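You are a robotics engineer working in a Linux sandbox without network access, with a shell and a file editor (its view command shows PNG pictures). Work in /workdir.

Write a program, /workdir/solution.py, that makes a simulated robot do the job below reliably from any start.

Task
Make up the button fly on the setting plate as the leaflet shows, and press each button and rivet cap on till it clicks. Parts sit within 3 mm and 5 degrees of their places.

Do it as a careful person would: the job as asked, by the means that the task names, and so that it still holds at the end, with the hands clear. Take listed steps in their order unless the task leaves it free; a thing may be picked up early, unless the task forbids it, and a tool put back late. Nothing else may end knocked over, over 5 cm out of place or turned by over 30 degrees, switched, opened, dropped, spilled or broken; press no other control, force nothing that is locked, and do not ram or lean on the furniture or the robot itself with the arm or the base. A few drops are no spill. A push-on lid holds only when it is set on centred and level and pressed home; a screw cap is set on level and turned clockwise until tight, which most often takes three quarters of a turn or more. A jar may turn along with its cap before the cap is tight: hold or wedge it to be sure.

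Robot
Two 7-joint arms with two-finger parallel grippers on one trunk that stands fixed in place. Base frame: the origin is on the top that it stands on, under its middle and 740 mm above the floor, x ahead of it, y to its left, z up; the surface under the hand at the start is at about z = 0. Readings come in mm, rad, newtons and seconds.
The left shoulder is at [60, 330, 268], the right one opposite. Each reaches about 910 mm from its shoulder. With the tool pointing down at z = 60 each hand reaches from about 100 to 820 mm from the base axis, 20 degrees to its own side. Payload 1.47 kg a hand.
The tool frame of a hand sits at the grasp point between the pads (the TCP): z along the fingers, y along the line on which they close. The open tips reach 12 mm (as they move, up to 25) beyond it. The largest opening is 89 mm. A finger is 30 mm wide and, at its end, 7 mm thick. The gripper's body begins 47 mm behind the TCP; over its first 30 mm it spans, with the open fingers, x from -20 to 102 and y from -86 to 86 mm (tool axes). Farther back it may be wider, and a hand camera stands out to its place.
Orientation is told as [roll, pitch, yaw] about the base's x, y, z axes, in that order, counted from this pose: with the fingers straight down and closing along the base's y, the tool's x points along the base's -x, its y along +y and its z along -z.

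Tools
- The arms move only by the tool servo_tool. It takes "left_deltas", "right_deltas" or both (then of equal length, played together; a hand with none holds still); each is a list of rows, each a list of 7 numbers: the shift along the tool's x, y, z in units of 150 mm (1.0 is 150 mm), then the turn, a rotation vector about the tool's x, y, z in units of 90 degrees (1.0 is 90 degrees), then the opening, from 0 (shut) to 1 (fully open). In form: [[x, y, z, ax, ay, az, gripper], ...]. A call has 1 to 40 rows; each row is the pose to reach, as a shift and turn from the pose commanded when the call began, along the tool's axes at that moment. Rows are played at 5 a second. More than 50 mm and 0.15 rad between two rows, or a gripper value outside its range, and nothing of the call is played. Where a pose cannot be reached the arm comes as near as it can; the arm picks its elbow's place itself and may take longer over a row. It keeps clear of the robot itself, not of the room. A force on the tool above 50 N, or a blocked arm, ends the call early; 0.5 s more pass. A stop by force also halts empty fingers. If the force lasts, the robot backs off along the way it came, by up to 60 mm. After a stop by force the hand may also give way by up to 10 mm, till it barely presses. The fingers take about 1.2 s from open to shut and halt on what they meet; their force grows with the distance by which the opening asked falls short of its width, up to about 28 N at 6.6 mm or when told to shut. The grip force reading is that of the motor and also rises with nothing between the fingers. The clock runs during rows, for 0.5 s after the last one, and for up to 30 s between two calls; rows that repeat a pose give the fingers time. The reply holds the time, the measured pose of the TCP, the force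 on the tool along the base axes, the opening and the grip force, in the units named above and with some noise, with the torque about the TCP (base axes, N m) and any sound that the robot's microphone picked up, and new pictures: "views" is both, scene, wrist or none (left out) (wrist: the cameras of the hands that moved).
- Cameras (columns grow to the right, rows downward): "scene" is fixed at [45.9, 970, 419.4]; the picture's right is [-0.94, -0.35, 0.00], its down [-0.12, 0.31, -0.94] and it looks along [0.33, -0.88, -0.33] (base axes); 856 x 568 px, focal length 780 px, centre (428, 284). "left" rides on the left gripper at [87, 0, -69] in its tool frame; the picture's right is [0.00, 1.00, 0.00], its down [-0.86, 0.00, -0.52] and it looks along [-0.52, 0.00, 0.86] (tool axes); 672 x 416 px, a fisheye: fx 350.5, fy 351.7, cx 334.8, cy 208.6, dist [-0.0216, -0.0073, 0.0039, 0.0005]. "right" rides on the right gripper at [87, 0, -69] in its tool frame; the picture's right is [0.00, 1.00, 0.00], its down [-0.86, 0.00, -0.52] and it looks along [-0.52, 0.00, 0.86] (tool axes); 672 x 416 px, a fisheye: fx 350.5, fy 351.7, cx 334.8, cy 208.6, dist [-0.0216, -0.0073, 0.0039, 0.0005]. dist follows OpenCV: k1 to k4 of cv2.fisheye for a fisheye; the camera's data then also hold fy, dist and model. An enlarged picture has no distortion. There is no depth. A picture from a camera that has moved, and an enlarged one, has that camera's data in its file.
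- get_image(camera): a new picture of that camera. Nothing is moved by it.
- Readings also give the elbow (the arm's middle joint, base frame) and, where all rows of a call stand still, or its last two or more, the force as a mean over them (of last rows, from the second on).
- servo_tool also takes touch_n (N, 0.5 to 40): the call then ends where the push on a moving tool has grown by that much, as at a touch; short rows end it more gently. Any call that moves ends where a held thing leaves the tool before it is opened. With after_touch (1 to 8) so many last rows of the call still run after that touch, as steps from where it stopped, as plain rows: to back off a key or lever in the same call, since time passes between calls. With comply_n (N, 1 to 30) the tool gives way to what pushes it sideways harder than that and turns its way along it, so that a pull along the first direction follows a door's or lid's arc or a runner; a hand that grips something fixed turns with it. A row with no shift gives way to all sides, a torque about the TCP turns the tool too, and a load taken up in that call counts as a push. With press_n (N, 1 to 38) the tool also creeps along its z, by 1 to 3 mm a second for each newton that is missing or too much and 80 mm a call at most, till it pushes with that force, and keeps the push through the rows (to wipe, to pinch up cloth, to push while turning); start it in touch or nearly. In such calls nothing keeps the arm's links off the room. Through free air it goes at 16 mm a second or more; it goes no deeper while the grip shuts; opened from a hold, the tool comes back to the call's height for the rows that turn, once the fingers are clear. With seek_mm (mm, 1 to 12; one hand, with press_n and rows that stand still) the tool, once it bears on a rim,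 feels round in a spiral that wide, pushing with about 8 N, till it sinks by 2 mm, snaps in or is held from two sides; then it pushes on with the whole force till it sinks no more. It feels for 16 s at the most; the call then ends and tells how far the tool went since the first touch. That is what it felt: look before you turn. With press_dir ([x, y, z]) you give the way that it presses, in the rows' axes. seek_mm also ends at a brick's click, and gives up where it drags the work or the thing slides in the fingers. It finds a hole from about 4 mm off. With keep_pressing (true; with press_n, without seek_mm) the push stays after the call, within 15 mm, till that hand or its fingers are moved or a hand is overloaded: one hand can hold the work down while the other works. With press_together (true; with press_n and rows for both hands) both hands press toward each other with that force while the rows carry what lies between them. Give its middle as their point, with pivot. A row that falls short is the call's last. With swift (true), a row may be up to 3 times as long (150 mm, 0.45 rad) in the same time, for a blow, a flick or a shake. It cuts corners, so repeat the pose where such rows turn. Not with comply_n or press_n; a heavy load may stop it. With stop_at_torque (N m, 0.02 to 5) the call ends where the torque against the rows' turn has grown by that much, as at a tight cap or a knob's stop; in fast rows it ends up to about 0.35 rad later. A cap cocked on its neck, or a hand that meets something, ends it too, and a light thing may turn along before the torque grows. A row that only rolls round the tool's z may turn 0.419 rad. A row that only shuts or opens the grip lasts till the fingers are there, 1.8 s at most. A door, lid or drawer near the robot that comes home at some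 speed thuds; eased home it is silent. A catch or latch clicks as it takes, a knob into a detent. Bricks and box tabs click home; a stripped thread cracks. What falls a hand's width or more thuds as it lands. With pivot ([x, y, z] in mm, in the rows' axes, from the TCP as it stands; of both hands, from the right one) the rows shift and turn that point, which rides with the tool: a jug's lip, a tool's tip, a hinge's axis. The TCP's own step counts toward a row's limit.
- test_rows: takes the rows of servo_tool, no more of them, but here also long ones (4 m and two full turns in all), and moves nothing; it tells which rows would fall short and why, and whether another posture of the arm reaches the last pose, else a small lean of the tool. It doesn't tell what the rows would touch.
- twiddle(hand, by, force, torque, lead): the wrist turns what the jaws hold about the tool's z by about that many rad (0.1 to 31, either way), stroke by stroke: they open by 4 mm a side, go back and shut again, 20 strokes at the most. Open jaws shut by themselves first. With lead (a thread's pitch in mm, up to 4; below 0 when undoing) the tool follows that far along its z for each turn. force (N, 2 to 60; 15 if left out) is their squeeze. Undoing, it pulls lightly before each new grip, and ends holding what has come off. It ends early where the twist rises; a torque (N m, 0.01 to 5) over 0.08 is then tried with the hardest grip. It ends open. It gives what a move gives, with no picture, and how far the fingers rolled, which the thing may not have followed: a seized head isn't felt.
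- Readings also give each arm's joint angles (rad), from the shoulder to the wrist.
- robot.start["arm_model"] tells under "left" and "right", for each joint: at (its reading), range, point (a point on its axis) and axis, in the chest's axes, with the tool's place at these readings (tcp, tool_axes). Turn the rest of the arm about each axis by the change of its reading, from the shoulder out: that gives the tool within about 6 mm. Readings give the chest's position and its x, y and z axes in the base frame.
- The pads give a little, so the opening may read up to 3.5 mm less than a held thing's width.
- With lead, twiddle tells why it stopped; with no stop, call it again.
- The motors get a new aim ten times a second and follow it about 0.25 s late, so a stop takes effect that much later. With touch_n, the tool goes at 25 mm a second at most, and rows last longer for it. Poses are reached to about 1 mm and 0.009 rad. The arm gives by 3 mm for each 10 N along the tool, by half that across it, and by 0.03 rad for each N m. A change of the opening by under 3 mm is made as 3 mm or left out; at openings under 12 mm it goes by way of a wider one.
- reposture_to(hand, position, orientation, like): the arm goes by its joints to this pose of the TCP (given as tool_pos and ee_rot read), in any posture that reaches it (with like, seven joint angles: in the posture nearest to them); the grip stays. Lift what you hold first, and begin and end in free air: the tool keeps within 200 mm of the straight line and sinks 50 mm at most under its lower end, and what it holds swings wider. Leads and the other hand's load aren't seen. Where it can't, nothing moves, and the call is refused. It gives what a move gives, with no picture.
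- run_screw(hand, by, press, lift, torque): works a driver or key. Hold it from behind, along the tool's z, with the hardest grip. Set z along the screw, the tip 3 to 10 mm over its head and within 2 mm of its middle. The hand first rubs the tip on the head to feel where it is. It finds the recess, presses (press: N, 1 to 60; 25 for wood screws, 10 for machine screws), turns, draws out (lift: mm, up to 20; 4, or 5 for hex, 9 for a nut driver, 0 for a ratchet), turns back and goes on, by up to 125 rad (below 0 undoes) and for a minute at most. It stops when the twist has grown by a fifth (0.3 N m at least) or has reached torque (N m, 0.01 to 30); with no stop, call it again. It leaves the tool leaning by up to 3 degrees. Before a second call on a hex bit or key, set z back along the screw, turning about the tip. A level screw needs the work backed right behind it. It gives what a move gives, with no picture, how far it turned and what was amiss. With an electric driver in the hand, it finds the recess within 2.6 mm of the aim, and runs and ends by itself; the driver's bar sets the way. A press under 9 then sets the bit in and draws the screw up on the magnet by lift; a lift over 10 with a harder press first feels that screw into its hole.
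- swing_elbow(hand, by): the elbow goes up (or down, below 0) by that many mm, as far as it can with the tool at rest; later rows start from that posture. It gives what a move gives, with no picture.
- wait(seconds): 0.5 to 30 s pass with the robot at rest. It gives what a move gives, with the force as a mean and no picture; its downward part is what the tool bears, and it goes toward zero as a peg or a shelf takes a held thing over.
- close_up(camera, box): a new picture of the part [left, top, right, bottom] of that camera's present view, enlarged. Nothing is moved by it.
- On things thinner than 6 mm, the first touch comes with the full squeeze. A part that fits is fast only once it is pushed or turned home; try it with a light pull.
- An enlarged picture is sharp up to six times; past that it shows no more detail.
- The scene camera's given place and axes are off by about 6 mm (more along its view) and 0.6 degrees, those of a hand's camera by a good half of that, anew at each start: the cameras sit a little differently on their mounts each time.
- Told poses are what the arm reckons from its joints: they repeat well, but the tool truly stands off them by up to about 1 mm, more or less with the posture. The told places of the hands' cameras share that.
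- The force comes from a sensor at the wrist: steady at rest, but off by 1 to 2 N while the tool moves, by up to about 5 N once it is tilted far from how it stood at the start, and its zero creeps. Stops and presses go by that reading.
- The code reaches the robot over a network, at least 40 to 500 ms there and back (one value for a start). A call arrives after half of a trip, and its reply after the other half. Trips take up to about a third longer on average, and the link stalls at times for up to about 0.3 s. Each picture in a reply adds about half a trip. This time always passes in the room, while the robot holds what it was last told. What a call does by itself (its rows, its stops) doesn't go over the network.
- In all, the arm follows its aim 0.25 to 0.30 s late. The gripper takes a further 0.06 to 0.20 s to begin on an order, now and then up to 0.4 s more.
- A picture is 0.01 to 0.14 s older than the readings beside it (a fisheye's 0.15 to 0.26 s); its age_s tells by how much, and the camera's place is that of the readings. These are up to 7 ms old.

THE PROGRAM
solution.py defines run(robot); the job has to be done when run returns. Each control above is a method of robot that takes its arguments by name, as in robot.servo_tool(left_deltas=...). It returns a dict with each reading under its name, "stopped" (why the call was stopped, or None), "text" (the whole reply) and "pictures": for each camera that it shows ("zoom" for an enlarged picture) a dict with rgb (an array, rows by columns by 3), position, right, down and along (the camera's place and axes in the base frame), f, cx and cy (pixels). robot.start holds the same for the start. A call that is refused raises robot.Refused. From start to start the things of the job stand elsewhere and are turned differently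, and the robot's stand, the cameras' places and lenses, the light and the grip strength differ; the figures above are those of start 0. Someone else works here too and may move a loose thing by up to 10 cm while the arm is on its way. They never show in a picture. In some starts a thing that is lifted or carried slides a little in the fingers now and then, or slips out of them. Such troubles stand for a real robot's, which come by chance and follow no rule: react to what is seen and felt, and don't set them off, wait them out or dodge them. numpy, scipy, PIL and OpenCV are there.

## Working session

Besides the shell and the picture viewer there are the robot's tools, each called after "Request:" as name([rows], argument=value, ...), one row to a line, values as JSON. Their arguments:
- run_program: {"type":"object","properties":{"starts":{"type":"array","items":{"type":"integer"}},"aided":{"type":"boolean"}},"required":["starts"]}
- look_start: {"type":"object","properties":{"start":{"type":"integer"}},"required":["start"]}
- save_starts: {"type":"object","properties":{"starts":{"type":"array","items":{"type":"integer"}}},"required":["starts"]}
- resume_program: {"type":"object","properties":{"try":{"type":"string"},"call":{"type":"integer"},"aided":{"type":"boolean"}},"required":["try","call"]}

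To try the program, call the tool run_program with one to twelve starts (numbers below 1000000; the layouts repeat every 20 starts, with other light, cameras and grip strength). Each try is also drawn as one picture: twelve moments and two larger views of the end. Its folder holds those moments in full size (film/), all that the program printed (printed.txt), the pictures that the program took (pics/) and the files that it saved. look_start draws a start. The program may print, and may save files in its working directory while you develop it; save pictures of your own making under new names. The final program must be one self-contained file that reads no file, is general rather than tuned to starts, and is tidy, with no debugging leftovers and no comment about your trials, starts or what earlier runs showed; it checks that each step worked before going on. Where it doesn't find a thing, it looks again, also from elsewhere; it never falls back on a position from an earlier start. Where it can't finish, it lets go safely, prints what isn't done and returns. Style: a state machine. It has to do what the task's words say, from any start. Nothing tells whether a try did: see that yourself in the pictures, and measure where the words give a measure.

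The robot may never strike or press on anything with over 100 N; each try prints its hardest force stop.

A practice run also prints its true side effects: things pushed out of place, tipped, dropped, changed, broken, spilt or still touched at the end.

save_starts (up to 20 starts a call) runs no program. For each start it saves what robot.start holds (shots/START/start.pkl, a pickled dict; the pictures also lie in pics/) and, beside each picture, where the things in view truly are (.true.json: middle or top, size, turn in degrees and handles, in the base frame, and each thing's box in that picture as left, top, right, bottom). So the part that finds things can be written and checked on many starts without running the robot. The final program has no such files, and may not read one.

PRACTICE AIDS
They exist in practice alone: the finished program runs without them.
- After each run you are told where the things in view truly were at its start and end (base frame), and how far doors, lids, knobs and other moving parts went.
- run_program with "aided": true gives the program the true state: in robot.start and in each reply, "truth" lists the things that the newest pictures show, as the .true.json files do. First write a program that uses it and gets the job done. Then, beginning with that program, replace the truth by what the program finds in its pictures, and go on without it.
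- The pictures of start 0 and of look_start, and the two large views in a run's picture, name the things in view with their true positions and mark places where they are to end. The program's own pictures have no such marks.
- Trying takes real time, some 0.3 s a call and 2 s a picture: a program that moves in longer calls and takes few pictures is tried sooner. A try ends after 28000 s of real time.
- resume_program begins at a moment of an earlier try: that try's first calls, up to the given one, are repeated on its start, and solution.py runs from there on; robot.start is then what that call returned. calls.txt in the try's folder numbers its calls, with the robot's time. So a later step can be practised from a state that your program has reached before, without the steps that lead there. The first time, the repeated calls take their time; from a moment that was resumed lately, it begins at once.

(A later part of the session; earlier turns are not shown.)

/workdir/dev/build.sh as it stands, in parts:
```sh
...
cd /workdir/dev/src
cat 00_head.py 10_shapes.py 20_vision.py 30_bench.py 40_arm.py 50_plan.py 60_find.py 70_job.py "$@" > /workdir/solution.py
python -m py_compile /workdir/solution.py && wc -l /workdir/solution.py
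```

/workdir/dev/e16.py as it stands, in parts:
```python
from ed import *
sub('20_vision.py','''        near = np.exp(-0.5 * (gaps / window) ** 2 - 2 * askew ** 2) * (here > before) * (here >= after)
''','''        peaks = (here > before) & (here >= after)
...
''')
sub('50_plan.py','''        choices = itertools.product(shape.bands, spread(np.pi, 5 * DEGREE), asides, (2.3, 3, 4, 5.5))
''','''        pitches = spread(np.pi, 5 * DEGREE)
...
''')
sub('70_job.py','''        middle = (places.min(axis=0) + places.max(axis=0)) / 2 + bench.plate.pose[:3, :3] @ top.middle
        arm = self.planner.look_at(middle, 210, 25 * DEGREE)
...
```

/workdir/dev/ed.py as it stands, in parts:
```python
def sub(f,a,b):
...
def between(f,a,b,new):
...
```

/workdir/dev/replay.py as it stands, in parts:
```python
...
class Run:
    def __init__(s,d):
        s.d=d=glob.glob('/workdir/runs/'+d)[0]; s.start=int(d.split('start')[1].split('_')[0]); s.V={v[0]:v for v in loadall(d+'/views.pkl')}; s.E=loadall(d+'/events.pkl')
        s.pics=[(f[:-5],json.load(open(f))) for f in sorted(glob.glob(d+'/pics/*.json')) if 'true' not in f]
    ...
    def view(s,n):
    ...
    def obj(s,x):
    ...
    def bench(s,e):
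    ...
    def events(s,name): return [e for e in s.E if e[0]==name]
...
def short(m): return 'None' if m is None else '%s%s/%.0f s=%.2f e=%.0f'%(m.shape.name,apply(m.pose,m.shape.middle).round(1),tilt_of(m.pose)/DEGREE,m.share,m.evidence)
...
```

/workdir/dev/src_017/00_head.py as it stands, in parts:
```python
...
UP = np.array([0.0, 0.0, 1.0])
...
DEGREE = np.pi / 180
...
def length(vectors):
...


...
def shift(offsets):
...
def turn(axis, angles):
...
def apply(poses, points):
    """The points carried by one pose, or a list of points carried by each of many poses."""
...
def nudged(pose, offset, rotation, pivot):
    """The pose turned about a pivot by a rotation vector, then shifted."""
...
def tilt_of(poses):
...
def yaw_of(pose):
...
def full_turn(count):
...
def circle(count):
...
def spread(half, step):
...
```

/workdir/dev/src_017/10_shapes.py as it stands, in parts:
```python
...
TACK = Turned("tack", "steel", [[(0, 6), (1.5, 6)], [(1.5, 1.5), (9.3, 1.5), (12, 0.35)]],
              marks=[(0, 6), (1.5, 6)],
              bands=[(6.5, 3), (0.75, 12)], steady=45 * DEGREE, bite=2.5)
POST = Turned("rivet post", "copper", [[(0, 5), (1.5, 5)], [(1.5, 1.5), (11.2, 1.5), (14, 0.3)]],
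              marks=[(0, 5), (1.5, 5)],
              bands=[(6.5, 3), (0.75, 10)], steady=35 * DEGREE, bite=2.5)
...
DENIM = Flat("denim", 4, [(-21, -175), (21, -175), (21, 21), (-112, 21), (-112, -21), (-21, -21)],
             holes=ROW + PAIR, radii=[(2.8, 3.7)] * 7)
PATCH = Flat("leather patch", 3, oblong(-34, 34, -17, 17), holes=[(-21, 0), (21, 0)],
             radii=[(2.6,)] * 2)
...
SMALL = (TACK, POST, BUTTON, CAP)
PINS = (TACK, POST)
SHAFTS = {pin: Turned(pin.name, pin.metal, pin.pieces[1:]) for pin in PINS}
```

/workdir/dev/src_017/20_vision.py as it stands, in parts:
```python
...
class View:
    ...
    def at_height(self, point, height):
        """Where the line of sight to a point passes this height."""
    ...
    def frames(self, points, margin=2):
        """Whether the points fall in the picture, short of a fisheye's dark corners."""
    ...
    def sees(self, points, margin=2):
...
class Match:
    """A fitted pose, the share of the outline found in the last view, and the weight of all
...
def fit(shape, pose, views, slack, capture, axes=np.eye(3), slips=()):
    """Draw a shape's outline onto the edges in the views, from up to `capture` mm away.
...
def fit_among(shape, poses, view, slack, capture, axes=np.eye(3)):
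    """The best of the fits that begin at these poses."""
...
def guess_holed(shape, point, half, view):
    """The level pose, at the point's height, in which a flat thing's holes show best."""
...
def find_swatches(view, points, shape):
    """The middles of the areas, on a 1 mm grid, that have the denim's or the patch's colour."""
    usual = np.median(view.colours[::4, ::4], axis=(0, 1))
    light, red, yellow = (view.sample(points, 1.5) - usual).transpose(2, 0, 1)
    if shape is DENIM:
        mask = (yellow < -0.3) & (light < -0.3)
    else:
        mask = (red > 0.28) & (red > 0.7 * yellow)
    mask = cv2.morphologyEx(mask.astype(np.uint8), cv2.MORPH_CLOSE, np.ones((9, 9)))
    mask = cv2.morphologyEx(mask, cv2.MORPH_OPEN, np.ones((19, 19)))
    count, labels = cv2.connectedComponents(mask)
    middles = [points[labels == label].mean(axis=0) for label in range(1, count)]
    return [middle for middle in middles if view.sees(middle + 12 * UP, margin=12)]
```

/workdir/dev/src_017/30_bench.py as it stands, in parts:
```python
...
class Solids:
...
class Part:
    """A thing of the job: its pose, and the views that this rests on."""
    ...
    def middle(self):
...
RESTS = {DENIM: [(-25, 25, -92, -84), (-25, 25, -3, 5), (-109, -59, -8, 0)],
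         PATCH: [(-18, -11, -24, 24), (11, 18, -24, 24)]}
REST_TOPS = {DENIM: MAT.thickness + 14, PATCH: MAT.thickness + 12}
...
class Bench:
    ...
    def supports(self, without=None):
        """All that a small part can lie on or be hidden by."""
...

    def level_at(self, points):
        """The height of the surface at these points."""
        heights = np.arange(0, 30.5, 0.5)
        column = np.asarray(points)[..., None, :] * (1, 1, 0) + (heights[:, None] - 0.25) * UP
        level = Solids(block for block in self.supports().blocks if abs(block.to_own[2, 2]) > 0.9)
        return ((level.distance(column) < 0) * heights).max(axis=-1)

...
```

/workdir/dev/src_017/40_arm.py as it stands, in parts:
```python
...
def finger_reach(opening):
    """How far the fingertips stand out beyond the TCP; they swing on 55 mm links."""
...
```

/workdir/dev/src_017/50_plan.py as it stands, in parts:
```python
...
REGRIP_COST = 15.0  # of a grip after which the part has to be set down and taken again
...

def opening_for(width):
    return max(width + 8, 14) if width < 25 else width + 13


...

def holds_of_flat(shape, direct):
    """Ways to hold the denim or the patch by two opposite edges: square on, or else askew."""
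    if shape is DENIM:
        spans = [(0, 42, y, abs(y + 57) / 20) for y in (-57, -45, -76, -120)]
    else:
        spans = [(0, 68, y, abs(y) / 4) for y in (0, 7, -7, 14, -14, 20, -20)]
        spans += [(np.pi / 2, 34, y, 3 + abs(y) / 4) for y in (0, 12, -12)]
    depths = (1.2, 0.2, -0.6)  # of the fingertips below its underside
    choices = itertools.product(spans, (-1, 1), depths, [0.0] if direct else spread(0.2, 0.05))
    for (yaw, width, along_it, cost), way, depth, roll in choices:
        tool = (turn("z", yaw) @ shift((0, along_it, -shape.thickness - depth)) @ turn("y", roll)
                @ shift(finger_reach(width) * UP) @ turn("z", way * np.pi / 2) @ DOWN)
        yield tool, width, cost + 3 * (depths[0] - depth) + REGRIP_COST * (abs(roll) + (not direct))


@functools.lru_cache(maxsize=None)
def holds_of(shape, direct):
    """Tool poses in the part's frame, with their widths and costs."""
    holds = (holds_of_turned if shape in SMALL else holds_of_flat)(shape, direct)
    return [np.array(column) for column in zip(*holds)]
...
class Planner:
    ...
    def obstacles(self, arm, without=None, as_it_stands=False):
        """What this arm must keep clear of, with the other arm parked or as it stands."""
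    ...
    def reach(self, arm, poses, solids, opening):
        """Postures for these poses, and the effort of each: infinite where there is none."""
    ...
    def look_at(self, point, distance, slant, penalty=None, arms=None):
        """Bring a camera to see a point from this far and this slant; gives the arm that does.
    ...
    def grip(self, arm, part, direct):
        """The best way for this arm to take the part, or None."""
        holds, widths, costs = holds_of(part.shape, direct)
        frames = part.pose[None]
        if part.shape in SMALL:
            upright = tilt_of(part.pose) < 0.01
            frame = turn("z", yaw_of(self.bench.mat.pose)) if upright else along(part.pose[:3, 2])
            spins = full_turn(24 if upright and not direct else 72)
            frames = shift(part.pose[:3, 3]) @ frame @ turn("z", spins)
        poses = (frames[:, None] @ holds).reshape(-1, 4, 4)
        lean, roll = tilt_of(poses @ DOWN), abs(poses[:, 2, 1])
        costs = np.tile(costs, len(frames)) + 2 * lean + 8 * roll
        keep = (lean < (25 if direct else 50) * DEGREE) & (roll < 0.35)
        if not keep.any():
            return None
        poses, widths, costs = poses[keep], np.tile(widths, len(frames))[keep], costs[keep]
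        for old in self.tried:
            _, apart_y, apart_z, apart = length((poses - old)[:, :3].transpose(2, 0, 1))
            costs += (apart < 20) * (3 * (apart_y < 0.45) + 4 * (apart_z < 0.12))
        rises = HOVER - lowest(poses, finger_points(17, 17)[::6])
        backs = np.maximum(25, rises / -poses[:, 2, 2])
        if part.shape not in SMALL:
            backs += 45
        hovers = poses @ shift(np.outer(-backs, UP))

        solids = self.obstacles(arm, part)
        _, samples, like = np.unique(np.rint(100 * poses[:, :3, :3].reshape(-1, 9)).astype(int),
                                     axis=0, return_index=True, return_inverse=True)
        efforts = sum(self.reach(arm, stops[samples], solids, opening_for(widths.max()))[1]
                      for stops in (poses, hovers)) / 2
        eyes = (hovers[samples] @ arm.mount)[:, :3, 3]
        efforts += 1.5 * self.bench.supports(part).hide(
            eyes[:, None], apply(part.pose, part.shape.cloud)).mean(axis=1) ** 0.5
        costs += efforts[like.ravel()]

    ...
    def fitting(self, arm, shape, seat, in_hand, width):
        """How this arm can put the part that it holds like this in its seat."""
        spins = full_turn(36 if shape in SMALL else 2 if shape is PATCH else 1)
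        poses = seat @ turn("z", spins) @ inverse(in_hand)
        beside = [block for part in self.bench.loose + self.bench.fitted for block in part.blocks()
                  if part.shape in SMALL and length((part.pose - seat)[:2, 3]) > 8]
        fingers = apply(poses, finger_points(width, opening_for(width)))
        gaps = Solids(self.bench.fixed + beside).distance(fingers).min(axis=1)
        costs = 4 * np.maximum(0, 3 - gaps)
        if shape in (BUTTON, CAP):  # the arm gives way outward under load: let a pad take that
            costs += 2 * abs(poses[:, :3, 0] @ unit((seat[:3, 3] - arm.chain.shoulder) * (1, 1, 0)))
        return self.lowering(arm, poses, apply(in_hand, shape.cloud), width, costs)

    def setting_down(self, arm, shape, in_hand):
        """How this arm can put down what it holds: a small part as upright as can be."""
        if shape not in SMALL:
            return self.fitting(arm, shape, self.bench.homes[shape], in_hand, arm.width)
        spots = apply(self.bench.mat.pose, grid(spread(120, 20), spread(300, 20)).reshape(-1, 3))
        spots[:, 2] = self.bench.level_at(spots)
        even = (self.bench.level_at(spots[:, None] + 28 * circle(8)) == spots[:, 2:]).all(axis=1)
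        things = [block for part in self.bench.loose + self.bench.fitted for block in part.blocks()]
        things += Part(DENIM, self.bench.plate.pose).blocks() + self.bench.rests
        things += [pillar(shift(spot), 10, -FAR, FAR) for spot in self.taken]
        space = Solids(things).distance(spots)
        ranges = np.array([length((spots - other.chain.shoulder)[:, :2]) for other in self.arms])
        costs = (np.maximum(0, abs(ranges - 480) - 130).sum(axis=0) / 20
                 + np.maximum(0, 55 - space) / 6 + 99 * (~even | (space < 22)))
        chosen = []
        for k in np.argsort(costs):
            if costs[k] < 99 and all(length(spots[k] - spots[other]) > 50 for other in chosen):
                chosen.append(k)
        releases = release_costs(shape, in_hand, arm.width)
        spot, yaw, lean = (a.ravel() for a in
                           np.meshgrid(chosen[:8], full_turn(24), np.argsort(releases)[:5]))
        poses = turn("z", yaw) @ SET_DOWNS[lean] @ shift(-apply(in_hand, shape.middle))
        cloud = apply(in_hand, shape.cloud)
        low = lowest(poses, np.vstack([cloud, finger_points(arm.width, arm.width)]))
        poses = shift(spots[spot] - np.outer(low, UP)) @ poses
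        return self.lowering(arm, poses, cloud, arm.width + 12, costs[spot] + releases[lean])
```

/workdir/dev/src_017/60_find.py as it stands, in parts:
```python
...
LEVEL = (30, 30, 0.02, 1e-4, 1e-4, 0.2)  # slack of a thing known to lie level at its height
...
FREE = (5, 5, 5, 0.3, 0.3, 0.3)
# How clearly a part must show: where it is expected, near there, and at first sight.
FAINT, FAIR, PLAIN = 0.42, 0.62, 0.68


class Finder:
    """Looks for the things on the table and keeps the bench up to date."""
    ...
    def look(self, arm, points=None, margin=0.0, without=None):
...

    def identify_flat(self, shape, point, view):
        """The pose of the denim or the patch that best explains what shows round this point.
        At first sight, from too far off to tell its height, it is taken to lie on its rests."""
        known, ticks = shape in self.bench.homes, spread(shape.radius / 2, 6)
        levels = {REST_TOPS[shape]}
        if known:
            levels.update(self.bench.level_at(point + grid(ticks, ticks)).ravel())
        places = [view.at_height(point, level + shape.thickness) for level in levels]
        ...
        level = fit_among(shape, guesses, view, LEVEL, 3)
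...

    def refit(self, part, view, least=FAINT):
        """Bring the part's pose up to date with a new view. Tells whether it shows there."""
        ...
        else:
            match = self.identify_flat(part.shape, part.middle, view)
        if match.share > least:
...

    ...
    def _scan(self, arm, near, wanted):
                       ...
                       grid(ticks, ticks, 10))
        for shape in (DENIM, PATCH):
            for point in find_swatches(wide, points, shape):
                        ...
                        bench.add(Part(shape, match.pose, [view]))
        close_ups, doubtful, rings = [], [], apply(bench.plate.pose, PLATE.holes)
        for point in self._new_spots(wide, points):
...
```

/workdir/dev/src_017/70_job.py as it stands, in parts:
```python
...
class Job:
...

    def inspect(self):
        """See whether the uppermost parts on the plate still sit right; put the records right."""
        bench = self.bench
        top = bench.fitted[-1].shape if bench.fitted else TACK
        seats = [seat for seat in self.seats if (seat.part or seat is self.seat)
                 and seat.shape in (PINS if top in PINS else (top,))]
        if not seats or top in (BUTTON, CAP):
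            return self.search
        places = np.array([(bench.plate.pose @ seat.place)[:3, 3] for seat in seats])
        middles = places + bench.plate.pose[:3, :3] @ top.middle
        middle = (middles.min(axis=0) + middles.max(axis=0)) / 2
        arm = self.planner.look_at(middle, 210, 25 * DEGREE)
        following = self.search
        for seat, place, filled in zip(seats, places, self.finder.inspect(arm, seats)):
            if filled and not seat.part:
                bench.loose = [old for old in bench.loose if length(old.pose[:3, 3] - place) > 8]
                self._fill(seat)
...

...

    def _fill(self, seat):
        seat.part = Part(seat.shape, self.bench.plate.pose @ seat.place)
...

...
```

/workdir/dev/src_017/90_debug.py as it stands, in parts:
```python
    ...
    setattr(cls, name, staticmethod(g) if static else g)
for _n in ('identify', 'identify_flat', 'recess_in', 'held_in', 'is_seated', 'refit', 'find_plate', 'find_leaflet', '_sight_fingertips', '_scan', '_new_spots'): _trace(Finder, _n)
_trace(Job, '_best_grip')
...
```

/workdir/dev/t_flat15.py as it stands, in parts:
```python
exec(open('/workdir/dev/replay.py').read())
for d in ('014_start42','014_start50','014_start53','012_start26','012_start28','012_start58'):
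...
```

```bash
cd /workdir/dev; ./build.sh 90_debug.py; cat ed.py
python - <<'E'
from ed import *
sub('10_shapes.py','PINS = (TACK, POST)\n','PINS = (TACK, POST)\nFLATS = (DENIM, PATCH)\n')
sub('30_bench.py','''    def level_at(self, points):
''','''    def level_at(self, points, without=None):
''')
sub('30_bench.py','''        level = Solids(block for block in self.supports().blocks if abs(block.to_own[2, 2]) > 0.9)
''','''        level = Solids(b for b in self.supports(without).blocks if abs(b.to_own[2, 2]) > 0.9)
''')
between('60_find.py','    def identify_flat(','    def refit(','''    def identify_flat(self, part, view):
        """The pose of the denim or the patch that best explains what shows round its place: level
        on what is under it, unless another fits clearly better. At first sight, from too far off
        to tell its height, it is taken to lie on its rests."""
        shape, known = part.shape, part.shape in self.bench.homes
        places = [view.at_height(part.middle, height) for height in (12, 25, 35)]
        guesses = [guess_holed(shape, place, shape.radius + 15, view) for place in places]
        tilts = np.vstack([np.zeros(3), 12 / shape.radius * circle(4)])
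        free = fit_among(shape, (pose @ nudged(np.eye(4), 0, tilt, shape.middle)
                                 for pose in guesses for tilt in tilts), view, FREE, 3)
        under = apply(free.pose, shape.points + 2.5 * np.cross(UP, shape.tangents))
        level = self.bench.level_at(under, part).max() if known else REST_TOPS[shape]
        pose = (shift(view.at_height(free.middle, level + shape.thickness))
                @ turn("z", yaw_of(free.pose)) @ shift(-shape.middle))
        lying = fit(shape, pose, [view], LEVEL, 3)
        self.both = free, lying
        if known and free.evidence > 1.4 * lying.evidence:
            return free
        lying.share = free.share
        return lying

''')
E
grep -n "def refit" -A3 src/60_find.py
cat > t_flat.py <<'E'
exec(open('/workdir/dev/replay.py').read())
for d in [os.path.basename(x) for a in sys.argv[1:] for x in sorted(glob.glob('/workdir/runs/'+a))]:
    R=Run(d)
    for e in R.events('identify_flat'):
        b=R.bench(e); a=R.obj(e[1]); old=R.obj(e[3]); shape=old.shape; v=a[-1]
        point=a[1] if len(a)==3 else a[0].middle
        n=[len(RESTS[shape]),5]; b.homes={shape:0} if len(b.rests) in n else {}
        b.loose=[p for p in b.loose if p.shape is not shape]
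        F=Finder(b,None); t=time.time(); m=F.identify_flat(Part(shape,shift(point-shape.middle)),v); f,l=F.both
        s=lambda m:short(m).replace(shape.name,'')
        print(d[:3],d[9:],'v%d'%v.n,shape.name[0],'K' if b.homes else '-','old z%.0f/%.0f e%.0f d%.1f'%(old.middle[2],tilt_of(old.pose)/DEGREE,old.evidence,length(old.middle-m.middle)),'| free',s(f),'| lying z%.0f e%.0f'%(l.middle[2],l.evidence),'FREE' if m is f else '','%.0fs'%(time.time()-t))
E
(python t_flat.py 017_start100 017_start92 017_start94 > o1.txt &  python t_flat.py 016_start84 016_start81 016_start87 015_start63 > o2.txt; wait); cat o1.txt o2.txt
```

```text
2137 /workdir/solution.py
def sub(f,a,b):
    p='/workdir/dev/src/'+f; s=open(p).read(); assert s.count(a)==1,(f,a,s.count(a)); open(p,'w').write(s.replace(a,b))
def between(f,a,b,new):
    "replace from the start of a up to (not including) b"
    p='/workdir/dev/src/'+f; s=open(p).read(); assert s.count(a)==1,(f,a,s.count(a)); i=s.index(a); j=s.index(b,i+1) if b else len(s); open(p,'w').write(s[:i]+new+s[j:])
182:    def refit(self, part, view, least=FAINT):
183-        """Bring the part's pose up to date with a new view. Tells whether it shows there."""
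184-        sights = [unit(old.eye - part.middle) @ unit(view.eye - part.middle) for old in part.views]
185-        views = [part.views[np.argmin(sights)], view] if part.views else [view]
017 100 v18 d - old z27/0 e194 d0.1 | free [349.3 373.2  23.5]/0 s=0.75 e=223 | lying z27 e184  1s
017 100 v19 l - old z24/0 e67 d0.0 | free [412.  -43.6  20.4]/1 s=0.87 e=82 | lying z24 e67  1s
017 100 v80 d K old z27/0 e261 d0.0 | free [348.8 372.3  26.1]/0 s=0.85 e=289 | lying z27 e260  2s
017 100 v83 l K old z24/0 e18 d1.5 | free [408.9 -40.4  22.7]/1 s=0.78 e=67 | lying z24 e18 FREE 1s
017 100 v90 l K old z24/0 e-6 d5.8 | free [258.7 216.2  29.1]/22 s=0.88 e=50 | lying z28 e-21 FREE 0s
017 100 v115 l K old z24/0 e-7 d7.4 | free [300.1 220.4  18.4]/33 s=0.49 e=7 | lying z28 e-50 FREE 0s
017 100 v143 l K old z24/0 e6 d2.9 | free [246.6 229.6  26. ]/4 s=0.49 e=15 | lying z28 e-13 FREE 0s
017 100 v144 l K old z30/21 e80 d0.0 | free [258.7 217.3  30.3]/21 s=0.87 e=81 | lying z28 e-25 FREE 1s
017 100 v145 l K old z31/20 e80 d0.0 | free [258.8 217.6  30.8]/20 s=0.86 e=81 | lying z28 e-7 FREE 1s
017 100 v152 l K old z22/5 e35 d9.1 | free [260.3 206.7  23.6]/5 s=0.84 e=52 | lying z28 e56  0s
017 100 v165 l K old z23/4 e6 d2.0 | free [233.1 186.7  21.6]/6 s=0.54 e=8 | lying z28 e-4 FREE 0s
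017 100 v197 l K old z28/0 e48 d1.7 | free [257.5 209.6  26.7]/1 s=0.83 e=75 | lying z28 e48 FREE 1s
017 100 v198 l K old z24/0 e18 d3.0 | free [257.4 210.3  26.6]/1 s=0.69 e=51 | lying z28 e18 FREE 1s
017 100 v203 l K old z28/0 e32 d1.9 | free [257.5 209.7  26.6]/1 s=0.71 e=54 | lying z28 e32 FREE 1s
017 100 v204 l K old z28/0 e20 d1.4 | free [257.9 210.2  26.8]/1 s=0.74 e=59 | lying z28 e20 FREE 1s
017 100 v208 l K old z28/0 e37 d1.1 | free [259.6 209.   27.2]/2 s=0.79 e=68 | lying z28 e38 FREE 1s
017 100 v209 l K old z24/0 e22 d2.7 | free [259.5 209.4  26.5]/2 s=0.79 e=68 | lying z28 e13 FREE 1s
017 100 v212 l K old z24/0 e27 d3.9 | free [259.6 209.4  27.7]/3 s=0.75 e=60 | lying z28 e19 FREE 1s
017 100 v213 l K old z27/0 e59 d1.2 | free [259.5 209.6  26.8]/0 s=0.74 e=60 | lying z28 e45  1s
017 100 v214 l K old z24/0 e22 d2.7 | free [259.4 209.5  26.5]/2 s=0.80 e=69 | lying z28 e16 FREE 1s
017 100 v217 l K old z28/0 e23 d1.7 | free [259.3 208.9  26.4]/3 s=0.71 e=55 | lying z28 e24 FREE 1s
017 100 v218 l K old z28/0 e24 d1.2 | free [259.3 209.5  26.9]/2 s=0.79 e=67 | lying z28 e24 FREE 1s
017 100 v222 l K old z28/0 e33 d1.4 | free [255.5 209.4  26.9]/1 s=0.79 e=68 | lying z28 e34 FREE 0s
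017 100 v223 l K old z24/0 e20 d3.0 | free [255.3 210.3  26.6]/1 s=0.67 e=47 | lying z28 e18 FREE 1s
017 92 v18 d - old z27/0 e195 d0.0 | free [347.7 374.4  25.6]/1 s=0.72 e=202 | lying z27 e187  1s
017 92 v19 l - old z24/0 e52 d0.0 | free [411.9 -42.7  18.7]/1 s=0.86 e=80 | lying z24 e52  1s
017 92 v83 d K old z27/0 e211 d0.0 | free [348.5 372.4  25.6]/0 s=0.80 e=255 | lying z27 e211  2s
017 92 v92 d K old z13/0 e197 d0.0 | free [327.8 249.4  11.1]/1 s=0.82 e=189 | lying z13 e197  1s
017 92 v94 d K old z13/0 e204 d0.0 | free [328.  249.3  11.6]/0 s=0.80 e=256 | lying z13 e204  2s
017 92 v97 l K old z24/0 e55 d0.0 | free [408.7 -39.3  23.9]/7 s=0.75 e=61 | lying z24 e55  1s
017 92 v121 d K old z32/4 e316 d0.0 | free [258.4 151.2  31.9]/4 s=0.89 e=316 | lying z25 e-58 FREE 1s
017 92 v122 d K old z32/4 e332 d0.0 | free [258.5 151.2  31.9]/4 s=0.92 e=332 | lying z25 e-46 FREE 1s
017 94 v18 d - old z27/0 e106 d1.7 | free [351.1 326.   24.2]/1 s=0.63 e=145 | lying z27 e123  1s
017 94 v19 l - old z24/0 e62 d0.0 | free [412.8 -92.1  20.3]/1 s=0.85 e=79 | lying z24 e62  1s
017 94 v75 d K old z27/0 e162 d0.1 | free [349.7 323.   25.4]/0 s=0.70 e=194 | lying z27 e161  1s
017 94 v92 d K old z27/0 e21 d7.5 | free [268.3 103.3  34.2]/2 s=0.65 e=136 | lying z25 e-7 FREE 1s
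017 94 v93 d K old z31/0 e27 d3.6 | free [269.1 103.1  33.5]/2 s=0.55 e=95 | lying z25 e-66 FREE 1s
017 94 v94 d K old z34/0 e89 d1.1 | free [268. 103.  35.]/2 s=0.64 e=134 | lying z25 e-106 FREE 1s
017 94 v102 d K old z27/0 e128 d0.0 | free [349.3 323.5  25.3]/1 s=0.67 e=143 | lying z27 e128  1s
017 94 v113 d K old z27/0 e-6 d7.9 | free [112.7 496.7  25. ]/6 s=0.02 e=-2 | lying z13 e-4 FREE 1s
017 94 v114 d K old z27/0 e133 d0.2 | free [350.3 322.   24.2]/1 s=0.66 e=155 | lying z27 e140  1s
017 94 v117 d K old z27/0 e133 d0.0 | free [350.4 321.7  25.6]/0 s=0.64 e=148 | lying z27 e131  1s
017 94 v120 l K old z24/0 e40 d1.0 | free [411.1 -89.6  23.2]/1 s=0.81 e=72 | lying z24 e40 FREE 1s
016 84 v19 d - old z27/0 e162 d2.1 | free [399.5 325.3  24.7]/1 s=0.70 e=190 | lying z27 e131  1s
016 84 v20 l - old z24/0 e70 d0.0 | free [462.  -92.1  20.4]/1 s=0.90 e=88 | lying z24 e69  1s
016 84 v70 d K old z27/0 e217 d0.0 | free [399.4 323.4  26.3]/0 s=0.82 e=255 | lying z27 e218  1s
016 84 v73 l K old z24/0 e31 d1.4 | free [460.3 -89.8  22.8]/1 s=0.82 e=73 | lying z24 e31 FREE 1s
016 84 v83 l K old z24/0 e33 d1.2 | free [459.3 -89.6  22.9]/1 s=0.82 e=72 | lying z24 e33 FREE 1s
016 84 v92 l K old z24/0 e41 d1.1 | free [459.7 -90.   23.2]/1 s=0.83 e=75 | lying z24 e42 FREE 1s
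016 84 v102 l K old z24/0 e28 d1.3 | free [459.8 -90.4  22.8]/1 s=0.83 e=74 | lying z24 e29 FREE 1s
016 84 v103 l K old z24/0 e48 d1.0 | free [460.5 -90.5  23.1]/1 s=0.85 e=78 | lying z24 e48 FREE 1s
016 84 v127 d K old z32/6 e226 d0.1 | free [320.3 102.8  31.6]/6 s=0.79 e=231 | lying z25 e40 FREE 1s
016 84 v143 d K old z31/7 e258 d0.0 | free [320.3 102.9  31.3]/7 s=0.81 e=259 | lying z25 e117 FREE 1s
016 84 v145 d K old z32/7 e285 d0.1 | free [320.6 102.3  31.6]/7 s=0.85 e=286 | lying z25 e151 FREE 1s
016 84 v161 d K old z31/6 e254 d0.4 | free [320.5 102.9  31.6]/6 s=0.81 e=263 | lying z25 e67 FREE 1s
016 84 v163 d K old z32/6 e228 d0.2 | free [321.  103.   31.8]/7 s=0.77 e=239 | lying z25 e2 FREE 1s
016 84 v179 d K old z31/6 e260 d0.1 | free [320.6 102.9  31.3]/6 s=0.81 e=262 | lying z25 e98 FREE 1s
016 84 v181 d K old z31/7 e224 d0.1 | free [321.  102.6  31.6]/7 s=0.76 e=228 | lying z25 e-8 FREE 1s
016 84 v197 d K old z31/6 e257 d0.0 | free [320.6 102.8  31.4]/7 s=0.80 e=258 | lying z25 e115 FREE 1s
016 84 v199 d K old z32/7 e290 d0.0 | free [320.6 102.4  31.5]/7 s=0.85 e=290 | lying z25 e153 FREE 1s
016 84 v215 d K old z32/6 e252 d0.4 | free [320.6 102.9  31.9]/6 s=0.81 e=260 | lying z25 e62 FREE 1s
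016 84 v217 d K old z31/7 e227 d0.2 | free [321.1 102.5  31.5]/7 s=0.77 e=237 | lying z25 e5 FREE 1s
016 84 v233 d K old z31/6 e260 d0.1 | free [320.5 102.8  31.3]/6 s=0.81 e=260 | lying z25 e92 FREE 1s
016 84 v235 d K old z32/7 e224 d0.0 | free [320.8 102.8  31.7]/7 s=0.75 e=225 | lying z25 e-12 FREE 1s
016 84 v251 d K old z31/7 e261 d0.0 | free [320.5 102.7  31.5]/7 s=0.81 e=261 | lying z25 e110 FREE 1s
016 84 v253 d K old z31/6 e287 d0.1 | free [320.5 102.   31.5]/6 s=0.85 e=288 | lying z25 e153 FREE 1s
016 84 v269 d K old z31/6 e256 d0.3 | free [320.6 102.9  31.6]/6 s=0.81 e=264 | lying z25 e70 FREE 1s
016 84 v271 d K old z31/7 e227 d0.2 | free [321.1 102.6  31.5]/7 s=0.77 e=237 | lying z25 e11 FREE 1s
016 84 v287 d K old z31/6 e263 d0.1 | free [320.6 102.9  31.3]/7 s=0.81 e=264 | lying z25 e104 FREE 1s
016 84 v289 d K old z32/7 e224 d0.1 | free [321.  102.8  31.8]/7 s=0.75 e=226 | lying z25 e-3 FREE 1s
016 84 v305 d K old z31/7 e260 d0.0 | free [320.7 102.7  31.3]/7 s=0.81 e=261 | lying z25 e117 FREE 1s
016 84 v307 d K old z32/7 e286 d0.0 | free [320.5 102.2  31.5]/7 s=0.85 e=286 | lying z25 e150 FREE 1s
016 84 v323 d K old z31/6 e255 d0.3 | free [320.7 102.8  31.5]/6 s=0.81 e=261 | lying z25 e58 FREE 1s
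016 84 v325 d K old z31/7 e225 d0.3 | free [321.  102.6  31.5]/7 s=0.77 e=235 | lying z25 e4 FREE 1s
016 84 v341 d K old z31/7 e262 d0.1 | free [320.6 102.6  31.4]/7 s=0.81 e=265 | lying z25 e111 FREE 1s
016 84 v343 d K old z32/7 e223 d0.0 | free [320.9 102.8  31.7]/7 s=0.76 e=227 | lying z25 e-4 FREE 1s
016 84 v359 d K old z31/7 e258 d0.0 | free [320.6 102.8  31.3]/7 s=0.81 e=260 | lying z25 e115 FREE 1s
016 84 v361 d K old z31/7 e283 d0.1 | free [320.6 102.2  31.4]/7 s=0.85 e=285 | lying z25 e151 FREE 1s
016 81 v18 d - old z27/0 e149 d1.5 | free [399.6 322.7  25.6]/0 s=0.69 e=188 | lying z27 e150  1s
016 81 v19 l - old z24/0 e67 d0.0 | free [462.5 -91.5  21.1]/0 s=0.88 e=84 | lying z24 e67  1s
016 81 v75 d K old z27/0 e175 d0.0 | free [399.6 323.1  26.3]/1 s=0.73 e=207 | lying z27 e174  1s
016 81 v91 d K old z27/0 e-44 d8.9 | free [315.9 103.2  35.5]/2 s=0.72 e=202 | lying z25 e-71 FREE 1s
016 81 v92 d K old z31/0 e1 d4.6 | free [315.9 103.6  35.3]/2 s=0.73 e=198 | lying z25 e-106 FREE 1s
016 81 v107 d K old z27/0 e162 d0.0 | free [398.2 323.2  25.7]/0 s=0.76 e=192 | lying z27 e163  1s
016 81 v111 l K old z24/0 e27 d1.4 | free [461.  -89.8  22.8]/1 s=0.79 e=69 | lying z24 e27 FREE 1s
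016 87 v18 d - old z27/0 e166 d2.1 | free [349.5 375.7  24.2]/1 s=0.68 e=177 | lying z27 e146  1s
016 87 v19 l - old z24/0 e54 d0.0 | free [411.7 -42.4  19.8]/1 s=0.86 e=81 | lying z24 e54  1s
016 87 v94 d K old z27/0 e185 d0.0 | free [349.3 372.9  25.9]/1 s=0.72 e=195 | lying z27 e186  1s
016 87 v110 d K old z25/0 e165 d0.0 | free [268.9 151.8  23.6]/1 s=0.72 e=178 | lying z25 e164  1s
016 87 v111 d K old z25/0 e172 d0.0 | free [269.2 152.1  24.2]/0 s=0.69 e=177 | lying z25 e171  1s
016 87 v114 l K old z24/0 e50 d0.7 | free [410.4 -39.9  23.4]/1 s=0.82 e=73 | lying z24 e50 FREE 1s
015 63 v18 d - old z27/0 e181 d1.8 | free [348.6 325.4  24.2]/1 s=0.67 e=170 | lying z27 e122  1s
015 63 v19 l - old z24/0 e42 d0.0 | free [413.6 -96.5  13.7]/4 s=0.75 e=61 | lying z24 e43  1s
015 63 v100 d K old z27/0 e224 d0.0 | free [348.1 323.4  26.1]/0 s=0.77 e=236 | lying z27 e224  1s
015 63 v117 d K old z27/0 e29 d6.8 | free [282.1 122.5  31.9]/2 s=0.66 e=134 | lying z25 e3 FREE 1s
015 63 v118 d K old z31/0 e19 d2.6 | free [282.3 122.2  33.1]/3 s=0.70 e=183 | lying z25 e-90 FREE 1s
015 63 v133 d K old z27/0 e154 d0.0 | free [348.4 320.6  26.1]/0 s=0.73 e=177 | lying z27 e154  1s
015 63 v136 l K old z23/7 e58 d0.0 | free [409.5 -89.5  23.3]/7 s=0.74 e=58 | lying z24 e18 FREE 1s
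```

```bash
cd /workdir/dev; python - <<'E'
from ed import *
between('60_find.py','        tilts = np.vstack([np.zeros(3), 12','    def refit(','''        if shape is PATCH:  # the denim's eyelets may pass for its holes
            guesses += list(shift(places[1]) @ turn("z", full_turn(18) / 2))
        free = fit_among(shape, guesses, view, FREE, 3)
        axes = turn("z", yaw_of(free.pose)) @ shift(-shape.middle)
        even = fit(shape, shift(free.middle) @ axes, [view], FREE[:3] + LEVEL[3:], 1.5)
        under = apply(free.pose, shape.points + 3 * np.cross(UP, shape.tangents))
        level = self.bench.level_at(under, part).max() if known else REST_TOPS[shape]
        middle = view.at_height(even.middle, level + shape.thickness)
        self.both = Match(shape, free.pose, free.share, free.evidence), even
        if known and (free.evidence > 1.4 * even.evidence or free.middle[2] > middle[2] + 2):
            pose = shift(SHRINKAGE * (view.eye - free.middle)) @ free.pose
        else:
            pose = shift(middle - even.middle) @ even.pose
        return Match(shape, pose, free.share, free.evidence)

''')
sub('60_find.py','''FAINT, FAIR, PLAIN = 0.42, 0.62, 0.68
''','''FAINT, FAIR, PLAIN = 0.42, 0.62, 0.68
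SHRINKAGE = 0.008  # a dark part looks this much smaller, and so farther off, than it is
''')
E
sed -i "s/'| lying z%.0f e%.0f'%(l.middle\[2\],l.evidence),'FREE' if m is f else ''/'| even e%.0f z%.1f'%(l.evidence,m.middle[2]),'FREE' if tilt_of(m.pose)>1e-3 else ''/; s/,'%.0fs'%(time.time()-t))/)/" t_flat.py
(python t_flat.py 017_* > o1.txt &  python t_flat.py 016_* 015_* > o2.txt; wait); cat o1.txt o2.txt | grep -v "^016 84 v[23]..\|^016 84 v1[6-9]" | awk '/FREE/ || /^017 100/ {print; next} {split($9,a,"d"); if (a[2]>($5=="K"?0.6:3)) print; else n++} END {print n, "others agree"}'
```

```text
017 100 v18 d - old z27/0 e194 d0.8 | free [349.7 373.1  23.5]/0 s=0.74 e=214 | even e211 z27.0 
017 100 v19 l - old z24/0 e67 d0.0 | free [412.  -43.6  20.4]/1 s=0.87 e=82 | even e75 z24.0 
017 100 v80 d K old z27/0 e261 d0.4 | free [348.8 372.3  26.1]/0 s=0.85 e=288 | even e285 z27.0 
017 100 v83 l K old z24/0 e18 d0.1 | free [408.9 -40.4  22.7]/1 s=0.78 e=67 | even e55 z24.0 
017 100 v90 l K old z24/0 e-6 d10.4 | free [259.4 218.   31.6]/23 s=0.88 e=49 | even e-16 z33.8 FREE
017 100 v115 l K old z24/0 e-7 d29.1 | free [264.4 217.4  24. ]/6 s=0.44 e=3 | even e-6 z26.1 FREE
017 100 v143 l K old z24/0 e6 d18.0 | free [261.3 214.3  27.7]/21 s=0.90 e=72 | even e-24 z29.9 FREE
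017 100 v144 l K old z30/21 e80 d1.7 | free [258.7 217.3  30.3]/21 s=0.87 e=81 | even e-18 z31.8 FREE
017 100 v145 l K old z31/20 e80 d1.4 | free [258.8 217.6  30.8]/20 s=0.86 e=80 | even e5 z31.9 FREE
017 100 v152 l K old z22/5 e35 d23.6 | free [252.8 217.2  35.9]/7 s=0.69 e=50 | even e60 z38.0 FREE
017 100 v165 l K old z23/4 e6 d6.1 | free [227.1 177.   12. ]/0 s=0.00 e=0 | even e0 z28.0 
017 100 v197 l K old z28/0 e48 d0.1 | free [257.5 209.6  26.7]/1 s=0.83 e=75 | even e55 z28.0 
017 100 v198 l K old z24/0 e18 d4.6 | free [257.4 210.3  26.6]/1 s=0.69 e=51 | even e45 z28.0 
017 100 v203 l K old z28/0 e32 d0.1 | free [257.6 209.8  26.8]/1 s=0.70 e=53 | even e42 z28.0 
017 100 v204 l K old z28/0 e20 d0.1 | free [257.9 210.1  26.8]/1 s=0.74 e=59 | even e46 z28.0 
017 100 v208 l K old z28/0 e37 d1.7 | free [259.6 209.   27.2]/2 s=0.79 e=68 | even e46 z29.4 FREE
017 100 v209 l K old z24/0 e22 d4.2 | free [259.5 209.4  26.5]/2 s=0.79 e=68 | even e47 z27.9 FREE
017 100 v212 l K old z24/0 e27 d6.2 | free [259.6 209.4  27.7]/3 s=0.75 e=60 | even e34 z29.9 FREE
017 100 v213 l K old z27/0 e59 d1.1 | free [259.5 209.6  26.8]/0 s=0.74 e=60 | even e59 z28.0 
017 100 v214 l K old z24/0 e22 d4.2 | free [259.4 209.5  26.5]/2 s=0.80 e=68 | even e46 z27.9 FREE
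017 100 v217 l K old z28/0 e23 d0.7 | free [259.3 208.9  26.4]/3 s=0.71 e=55 | even e34 z28.7 FREE
017 100 v218 l K old z28/0 e24 d0.1 | free [259.3 209.5  26.9]/2 s=0.78 e=67 | even e54 z28.0 
017 100 v222 l K old z28/0 e33 d1.3 | free [255.5 209.4  26.9]/1 s=0.79 e=68 | even e47 z29.1 FREE
017 100 v223 l K old z24/0 e20 d4.6 | free [255.3 210.3  26.6]/1 s=0.67 e=48 | even e44 z28.0 
017 92 v121 d K old z32/4 e316 d2.3 | free [258.4 151.2  32. ]/4 s=0.89 e=316 | even e110 z34.0 FREE
017 92 v122 d K old z32/4 e332 d1.5 | free [258.5 151.2  31.9]/4 s=0.92 e=332 | even e92 z33.2 FREE
017 93 v86 d K old z27/0 e108 d0.8 | free [398.9 373.5  25.5]/0 s=0.61 e=130 | even e125 z27.0 
017 94 v75 d K old z27/0 e162 d0.8 | free [349.7 323.   25.4]/0 s=0.70 e=194 | even e190 z27.0 
017 94 v92 d K old z27/0 e21 d9.8 | free [268.3 103.3  34.1]/2 s=0.64 e=134 | even e127 z36.4 FREE
017 94 v93 d K old z31/0 e27 d5.8 | free [269.1 103.1  33.5]/2 s=0.54 e=91 | even e53 z35.6 FREE
017 94 v94 d K old z34/0 e89 d2.4 | free [268.  103.1  35. ]/2 s=0.63 e=133 | even e94 z36.3 FREE
017 94 v102 d K old z27/0 e128 d0.7 | free [349.3 323.2  25.6]/0 s=0.66 e=142 | even e136 z27.0 
017 94 v113 d K old z27/0 e-6 d5.3 | free [113.  496.7  24.8]/4 s=0.02 e=-5 | even e-5 z27.0 FREE
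017 94 v114 d K old z27/0 e133 d0.9 | free [350.2 321.9  23.7]/1 s=0.64 e=145 | even e141 z27.0 
017 95 v104 l K old z23/7 e63 d0.9 | free [460.8 -90.   23.1]/7 s=0.76 e=63 | even e54 z24.0 
017 98 v82 d K old z27/0 e60 d0.7 | free [400.5 323.3  25. ]/0 s=0.57 e=105 | even e104 z27.0 
016 81 v91 d K old z27/0 e-44 d11.3 | free [316.  103.2  35.5]/2 s=0.71 e=200 | even e178 z37.7 FREE
016 81 v92 d K old z31/0 e1 d6.0 | free [315.9 103.6  35.3]/2 s=0.73 e=198 | even e156 z36.6 FREE
016 84 v127 d K old z32/6 e226 d1.5 | free [320.3 102.8  31.6]/6 s=0.79 e=231 | even e-21 z32.9 FREE
016 84 v143 d K old z31/7 e258 d2.3 | free [320.3 102.9  31.3]/7 s=0.80 e=258 | even e120 z33.6 FREE
016 84 v145 d K old z32/7 e285 d2.5 | free [320.6 102.3  31.6]/7 s=0.85 e=286 | even e131 z33.7 FREE
016 85 v107 d K old z27/0 e74 d0.7 | free [349.8 323.1  25.3]/0 s=0.60 e=121 | even e120 z27.0 
016 85 v110 l K old z24/0 e21 d0.4 | free [409.9 -90.   23. ]/2 s=0.80 e=70 | even e48 z24.4 FREE
016 89 v67 d K old z27/0 e98 d0.8 | free [399.3 323.5  25.1]/0 s=0.63 e=131 | even e131 z27.0 
016 90 v69 d K old z27/0 e124 d0.7 | free [399.7 322.9  25.4]/0 s=0.65 e=151 | even e147 z27.0 
015 42 v76 d K old z27/0 e115 d1.1 | free [348.2 373.9  25. ]/0 s=0.64 e=156 | even e150 z27.0 
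015 63 v117 d K old z27/0 e29 d9.0 | free [282.1 122.8  31.7]/2 s=0.65 e=131 | even e76 z33.8 FREE
015 63 v118 d K old z31/0 e19 d3.9 | free [282.3 122.2  33.1]/3 s=0.70 e=183 | even e93 z34.3 FREE
015 63 v136 l K old z23/7 e58 d0.8 | free [409.5 -89.5  23.3]/7 s=0.74 e=58 | even e47 z24.0 
015 67 v85 d K old z27/0 e205 d0.7 | free [349.2 372.4  25.6]/1 s=0.78 e=244 | even e231 z27.0 
015 74 v113 d K old z27/0 e173 d0.8 | free [349.1 323.7  25.4]/0 s=0.72 e=206 | even e200 z27.0 
015 75 v84 d K old z27/0 e187 d0.7 | free [399.3 322.2  25.7]/0 s=0.75 e=226 | even e217 z27.0 
134 others agree
```

```bash
cd /workdir/dev; python - <<'E'
from ed import *
between('60_find.py','        axes = turn("z", yaw_of(free.pose)) @ shift(-shape.middle)','    def refit(','''        pose = shift(free.middle) @ turn("z", yaw_of(free.pose)) @ shift(-shape.middle)
        even = fit(shape, pose, [view], FREE[:3] + LEVEL[3:], 1.5)
        inside = apply(pose, shape.points + 3 * np.cross(UP, shape.tangents))
        level = self.bench.level_at(inside, part).max() if known else REST_TOPS[shape]
        resting = view.at_height(even.middle, level + shape.thickness) - even.middle
        aslant = tilt_of(free.pose) > 3 * DEGREE and free.evidence > 1.4 * even.evidence
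        if known and (aslant or resting[2] < -2):
            pose = shift(SHRINKAGE * (view.eye - free.middle)) @ free.pose
        else:
            pose = fit(shape, shift(resting) @ even.pose, [view], LEVEL, 3).pose
        return Match(shape, pose, free.share, free.evidence)

''')
sub('60_find.py','match = self.identify_flat(part.shape, part.middle, view)','match = self.identify_flat(part, view)')
between('60_find.py','        for shape in (DENIM, PATCH):','        close_ups, doubtful, rings','''        for shape in FLATS:
            for point in (bench.hit(wide, point) for point in find_swatches(wide, points, shape)):
                if shape in wanted() and wide.sees(point + 8 * UP, margin=12):
                    part = Part(shape, shift(point - shape.middle))
                    view = self.look(arm, point, shape.radius + 20)
                    shows = self.refit(part, view, FAINT if shape is DENIM else FAIR)
                    if shows and view.sees(apply(part.pose, shape.holes)).mean() > 0.7:
                        bench.add(part)
''')
sub('20_vision.py','''    middles = [points[labels == label].mean(axis=0) for label in range(1, count)]
    return [middle for middle in middles if view.sees(middle + 12 * UP, margin=12)]
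''','''    return [points[labels == label].mean(axis=0) for label in range(1, count)]
''')
E
cat o1.txt o2.txt | awk '{for(i=1;i<=NF;i++) if($i ~ /^s=/) print $4,$5,substr($i,3)}' | sort | awk '{k=$1 $2; if(c[k]++<8) s[k]=s[k] " " $3} END{for(k in s) print k, s[k]}'
```

```text
lK  0.00 0.44 0.67 0.69 0.69 0.70 0.71 0.73
d-  0.56 0.60 0.60 0.60 0.61 0.62 0.64 0.65
dK  0.02 0.54 0.57 0.60 0.61 0.63 0.63 0.64
l-  0.72 0.74 0.77 0.77 0.79 0.81 0.81 0.81
```

```bash
cd /workdir/dev; python - <<'E'
from ed import *
sub('50_plan.py','''    return max(width + 8, 14) if width < 25 else width + 13''','''    return max(width + 8, 14)''')
between('50_plan.py','def holds_of_flat(','@functools.lru_cache(maxsize=None)\ndef holds_of(','''def holds_of_flat(shape, direct):
    """Ways to hold the denim or the patch by two opposite edges: square on to fit it, or else
    also askew, to take it back to its rests."""
    if shape is DENIM:
        spans = [(0, 42, y, abs(y + 57) / 20) for y in (-57, -45, -76, -95, -120)]
        spans += [(np.pi / 2, 42, y, y / 10) for y in (45, 66) if not direct]
    else:
        spans = [(0, 68, y, abs(y) / 4) for y in (0, 7, -7, 14, -14, 20, -20)]
        spans += [(np.pi / 2, 34, y, 3 + abs(y) / 4) for y in (0, 12, -12, 24, -24)]
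    depths = (1.2, 0.2, -0.6) if direct else (2, 0.5, -1, -2.5)  # of the fingertips, below it
    choices = itertools.product(spans, (-1, 1), depths, [0.0] if direct else spread(0.15, 0.05))
    for (yaw, width, along_it, cost), way, depth, roll in choices:
        tool = (turn("z", yaw) @ shift((0, along_it, -shape.thickness - depth)) @ turn("y", roll)
                @ shift(finger_reach(width) * UP) @ turn("z", way * np.pi / 2) @ DOWN)
        cost += 3 * (depths[0] - depth) + 2 * width * abs(roll) + REGRIP_COST * (not direct)
        yield tool, width, cost


''')
sub('50_plan.py','''        poses = (frames[:, None] @ holds).reshape(-1, 4, 4)
''','''        else:  # with this hold it must be possible to put it back
            homes = self.bench.homes[part.shape] @ turn("z", full_turn(SPINS[part.shape]))
            costs = costs + np.min([self.reach(arm, home @ holds, solids, FULL_OPENING)[1]
                                    for home in homes], axis=0) / 10
        poses = (frames[:, None] @ holds).reshape(-1, 4, 4)
''')
sub('50_plan.py','''        frames = part.pose[None]
''','''        frames, solids = part.pose[None], self.obstacles(arm, part)
''')
sub('50_plan.py','''        solids = self.obstacles(arm, part)
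        _, samples''','''        _, samples''')
sub('50_plan.py','''        spins = full_turn(36 if shape in SMALL else 2 if shape is PATCH else 1)
        poses = seat @ turn("z", spins) @ inverse(in_hand)
''','''        poses = seat @ turn("z", full_turn(SPINS[shape])) @ inverse(in_hand)
''')
sub('50_plan.py','''

def opening_for(''','''SPINS = {DENIM: 1, PATCH: 2, **dict.fromkeys(SMALL, 36)}  # ways round in which a part can be fitted


def opening_for(''')
sub('50_plan.py','if part.shape not in SMALL:\n            backs','if part.shape in FLATS:\n            backs')
sub('50_plan.py','if shape not in SMALL:\n            return self.fitting','if shape in FLATS:\n            return self.fitting')

between('70_job.py','    def inspect(self):','    def _fill(','''    def inspect(self):
        """See whether the pins, or the denim and the patch that cover them, still sit right."""
        bench = self.bench
        top = bench.fitted[-1].shape if bench.fitted else TACK
        seats = [seat for seat in self.seats if (seat.part or seat is self.seat)
                 and seat.shape in (PINS if top in PINS else FLATS)]
        if not seats or top in (BUTTON, CAP):
            return self.search
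        middles = np.array([apply(bench.plate.pose @ seat.place, seat.shape.middle) for seat in seats])
        self.last_seen = self.last_seen if top in PINS else middles[0]
        arm = self.planner.look_at((middles.min(axis=0) + middles.max(axis=0)) / 2, 210, 25 * DEGREE)
        for seat, middle, filled in zip(seats, middles, self.finder.inspect(arm, seats)):
            pass
        return self.search

''')
E
sed -n '1,16p' src/50_plan.py
```

```text
# --------------------------------------------------------------------------------------------
# Planning moves and grips
# --------------------------------------------------------------------------------------------

CLUTTER_TOP = 38.0  # nothing that lies on the table is higher
FOREARM_MARGIN, HAND_MARGIN = 19.0, 27.0  # the robot refuses to bring them nearer to itself
HOVER = 50.0  # the height of the fingertips, or of what they hold, between jobs
REGRIP_COST = 15.0  # of a grip after which the part has to be set down and taken again
# Where a view cannot be had as asked: so many times as far off, and so much more aslant.
VIEW_CHANGES = [(1, 0), (1, 0), (1.35, 0), (1, 0.25), (1.35, 0.25), (1.8, 0), (1, 0.5), (1.8, 0.4)]
PARKED = {"left": (0.85, 0.1, -1.22, 1.5, 0.0, 1.65), "right": (1.25, 0.1, -1.22, 1.5, 0.0, 1.65)}
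SET_DOWNS = DOWN @ turn("y", np.radians(np.arange(-23, 68, 5)))  # above 0 the camera is on top
SPINS = {DENIM: 1, PATCH: 2, **dict.fromkeys(SMALL, 36)}  # ways round in which a part can be fitted


def opening_for(width):
```

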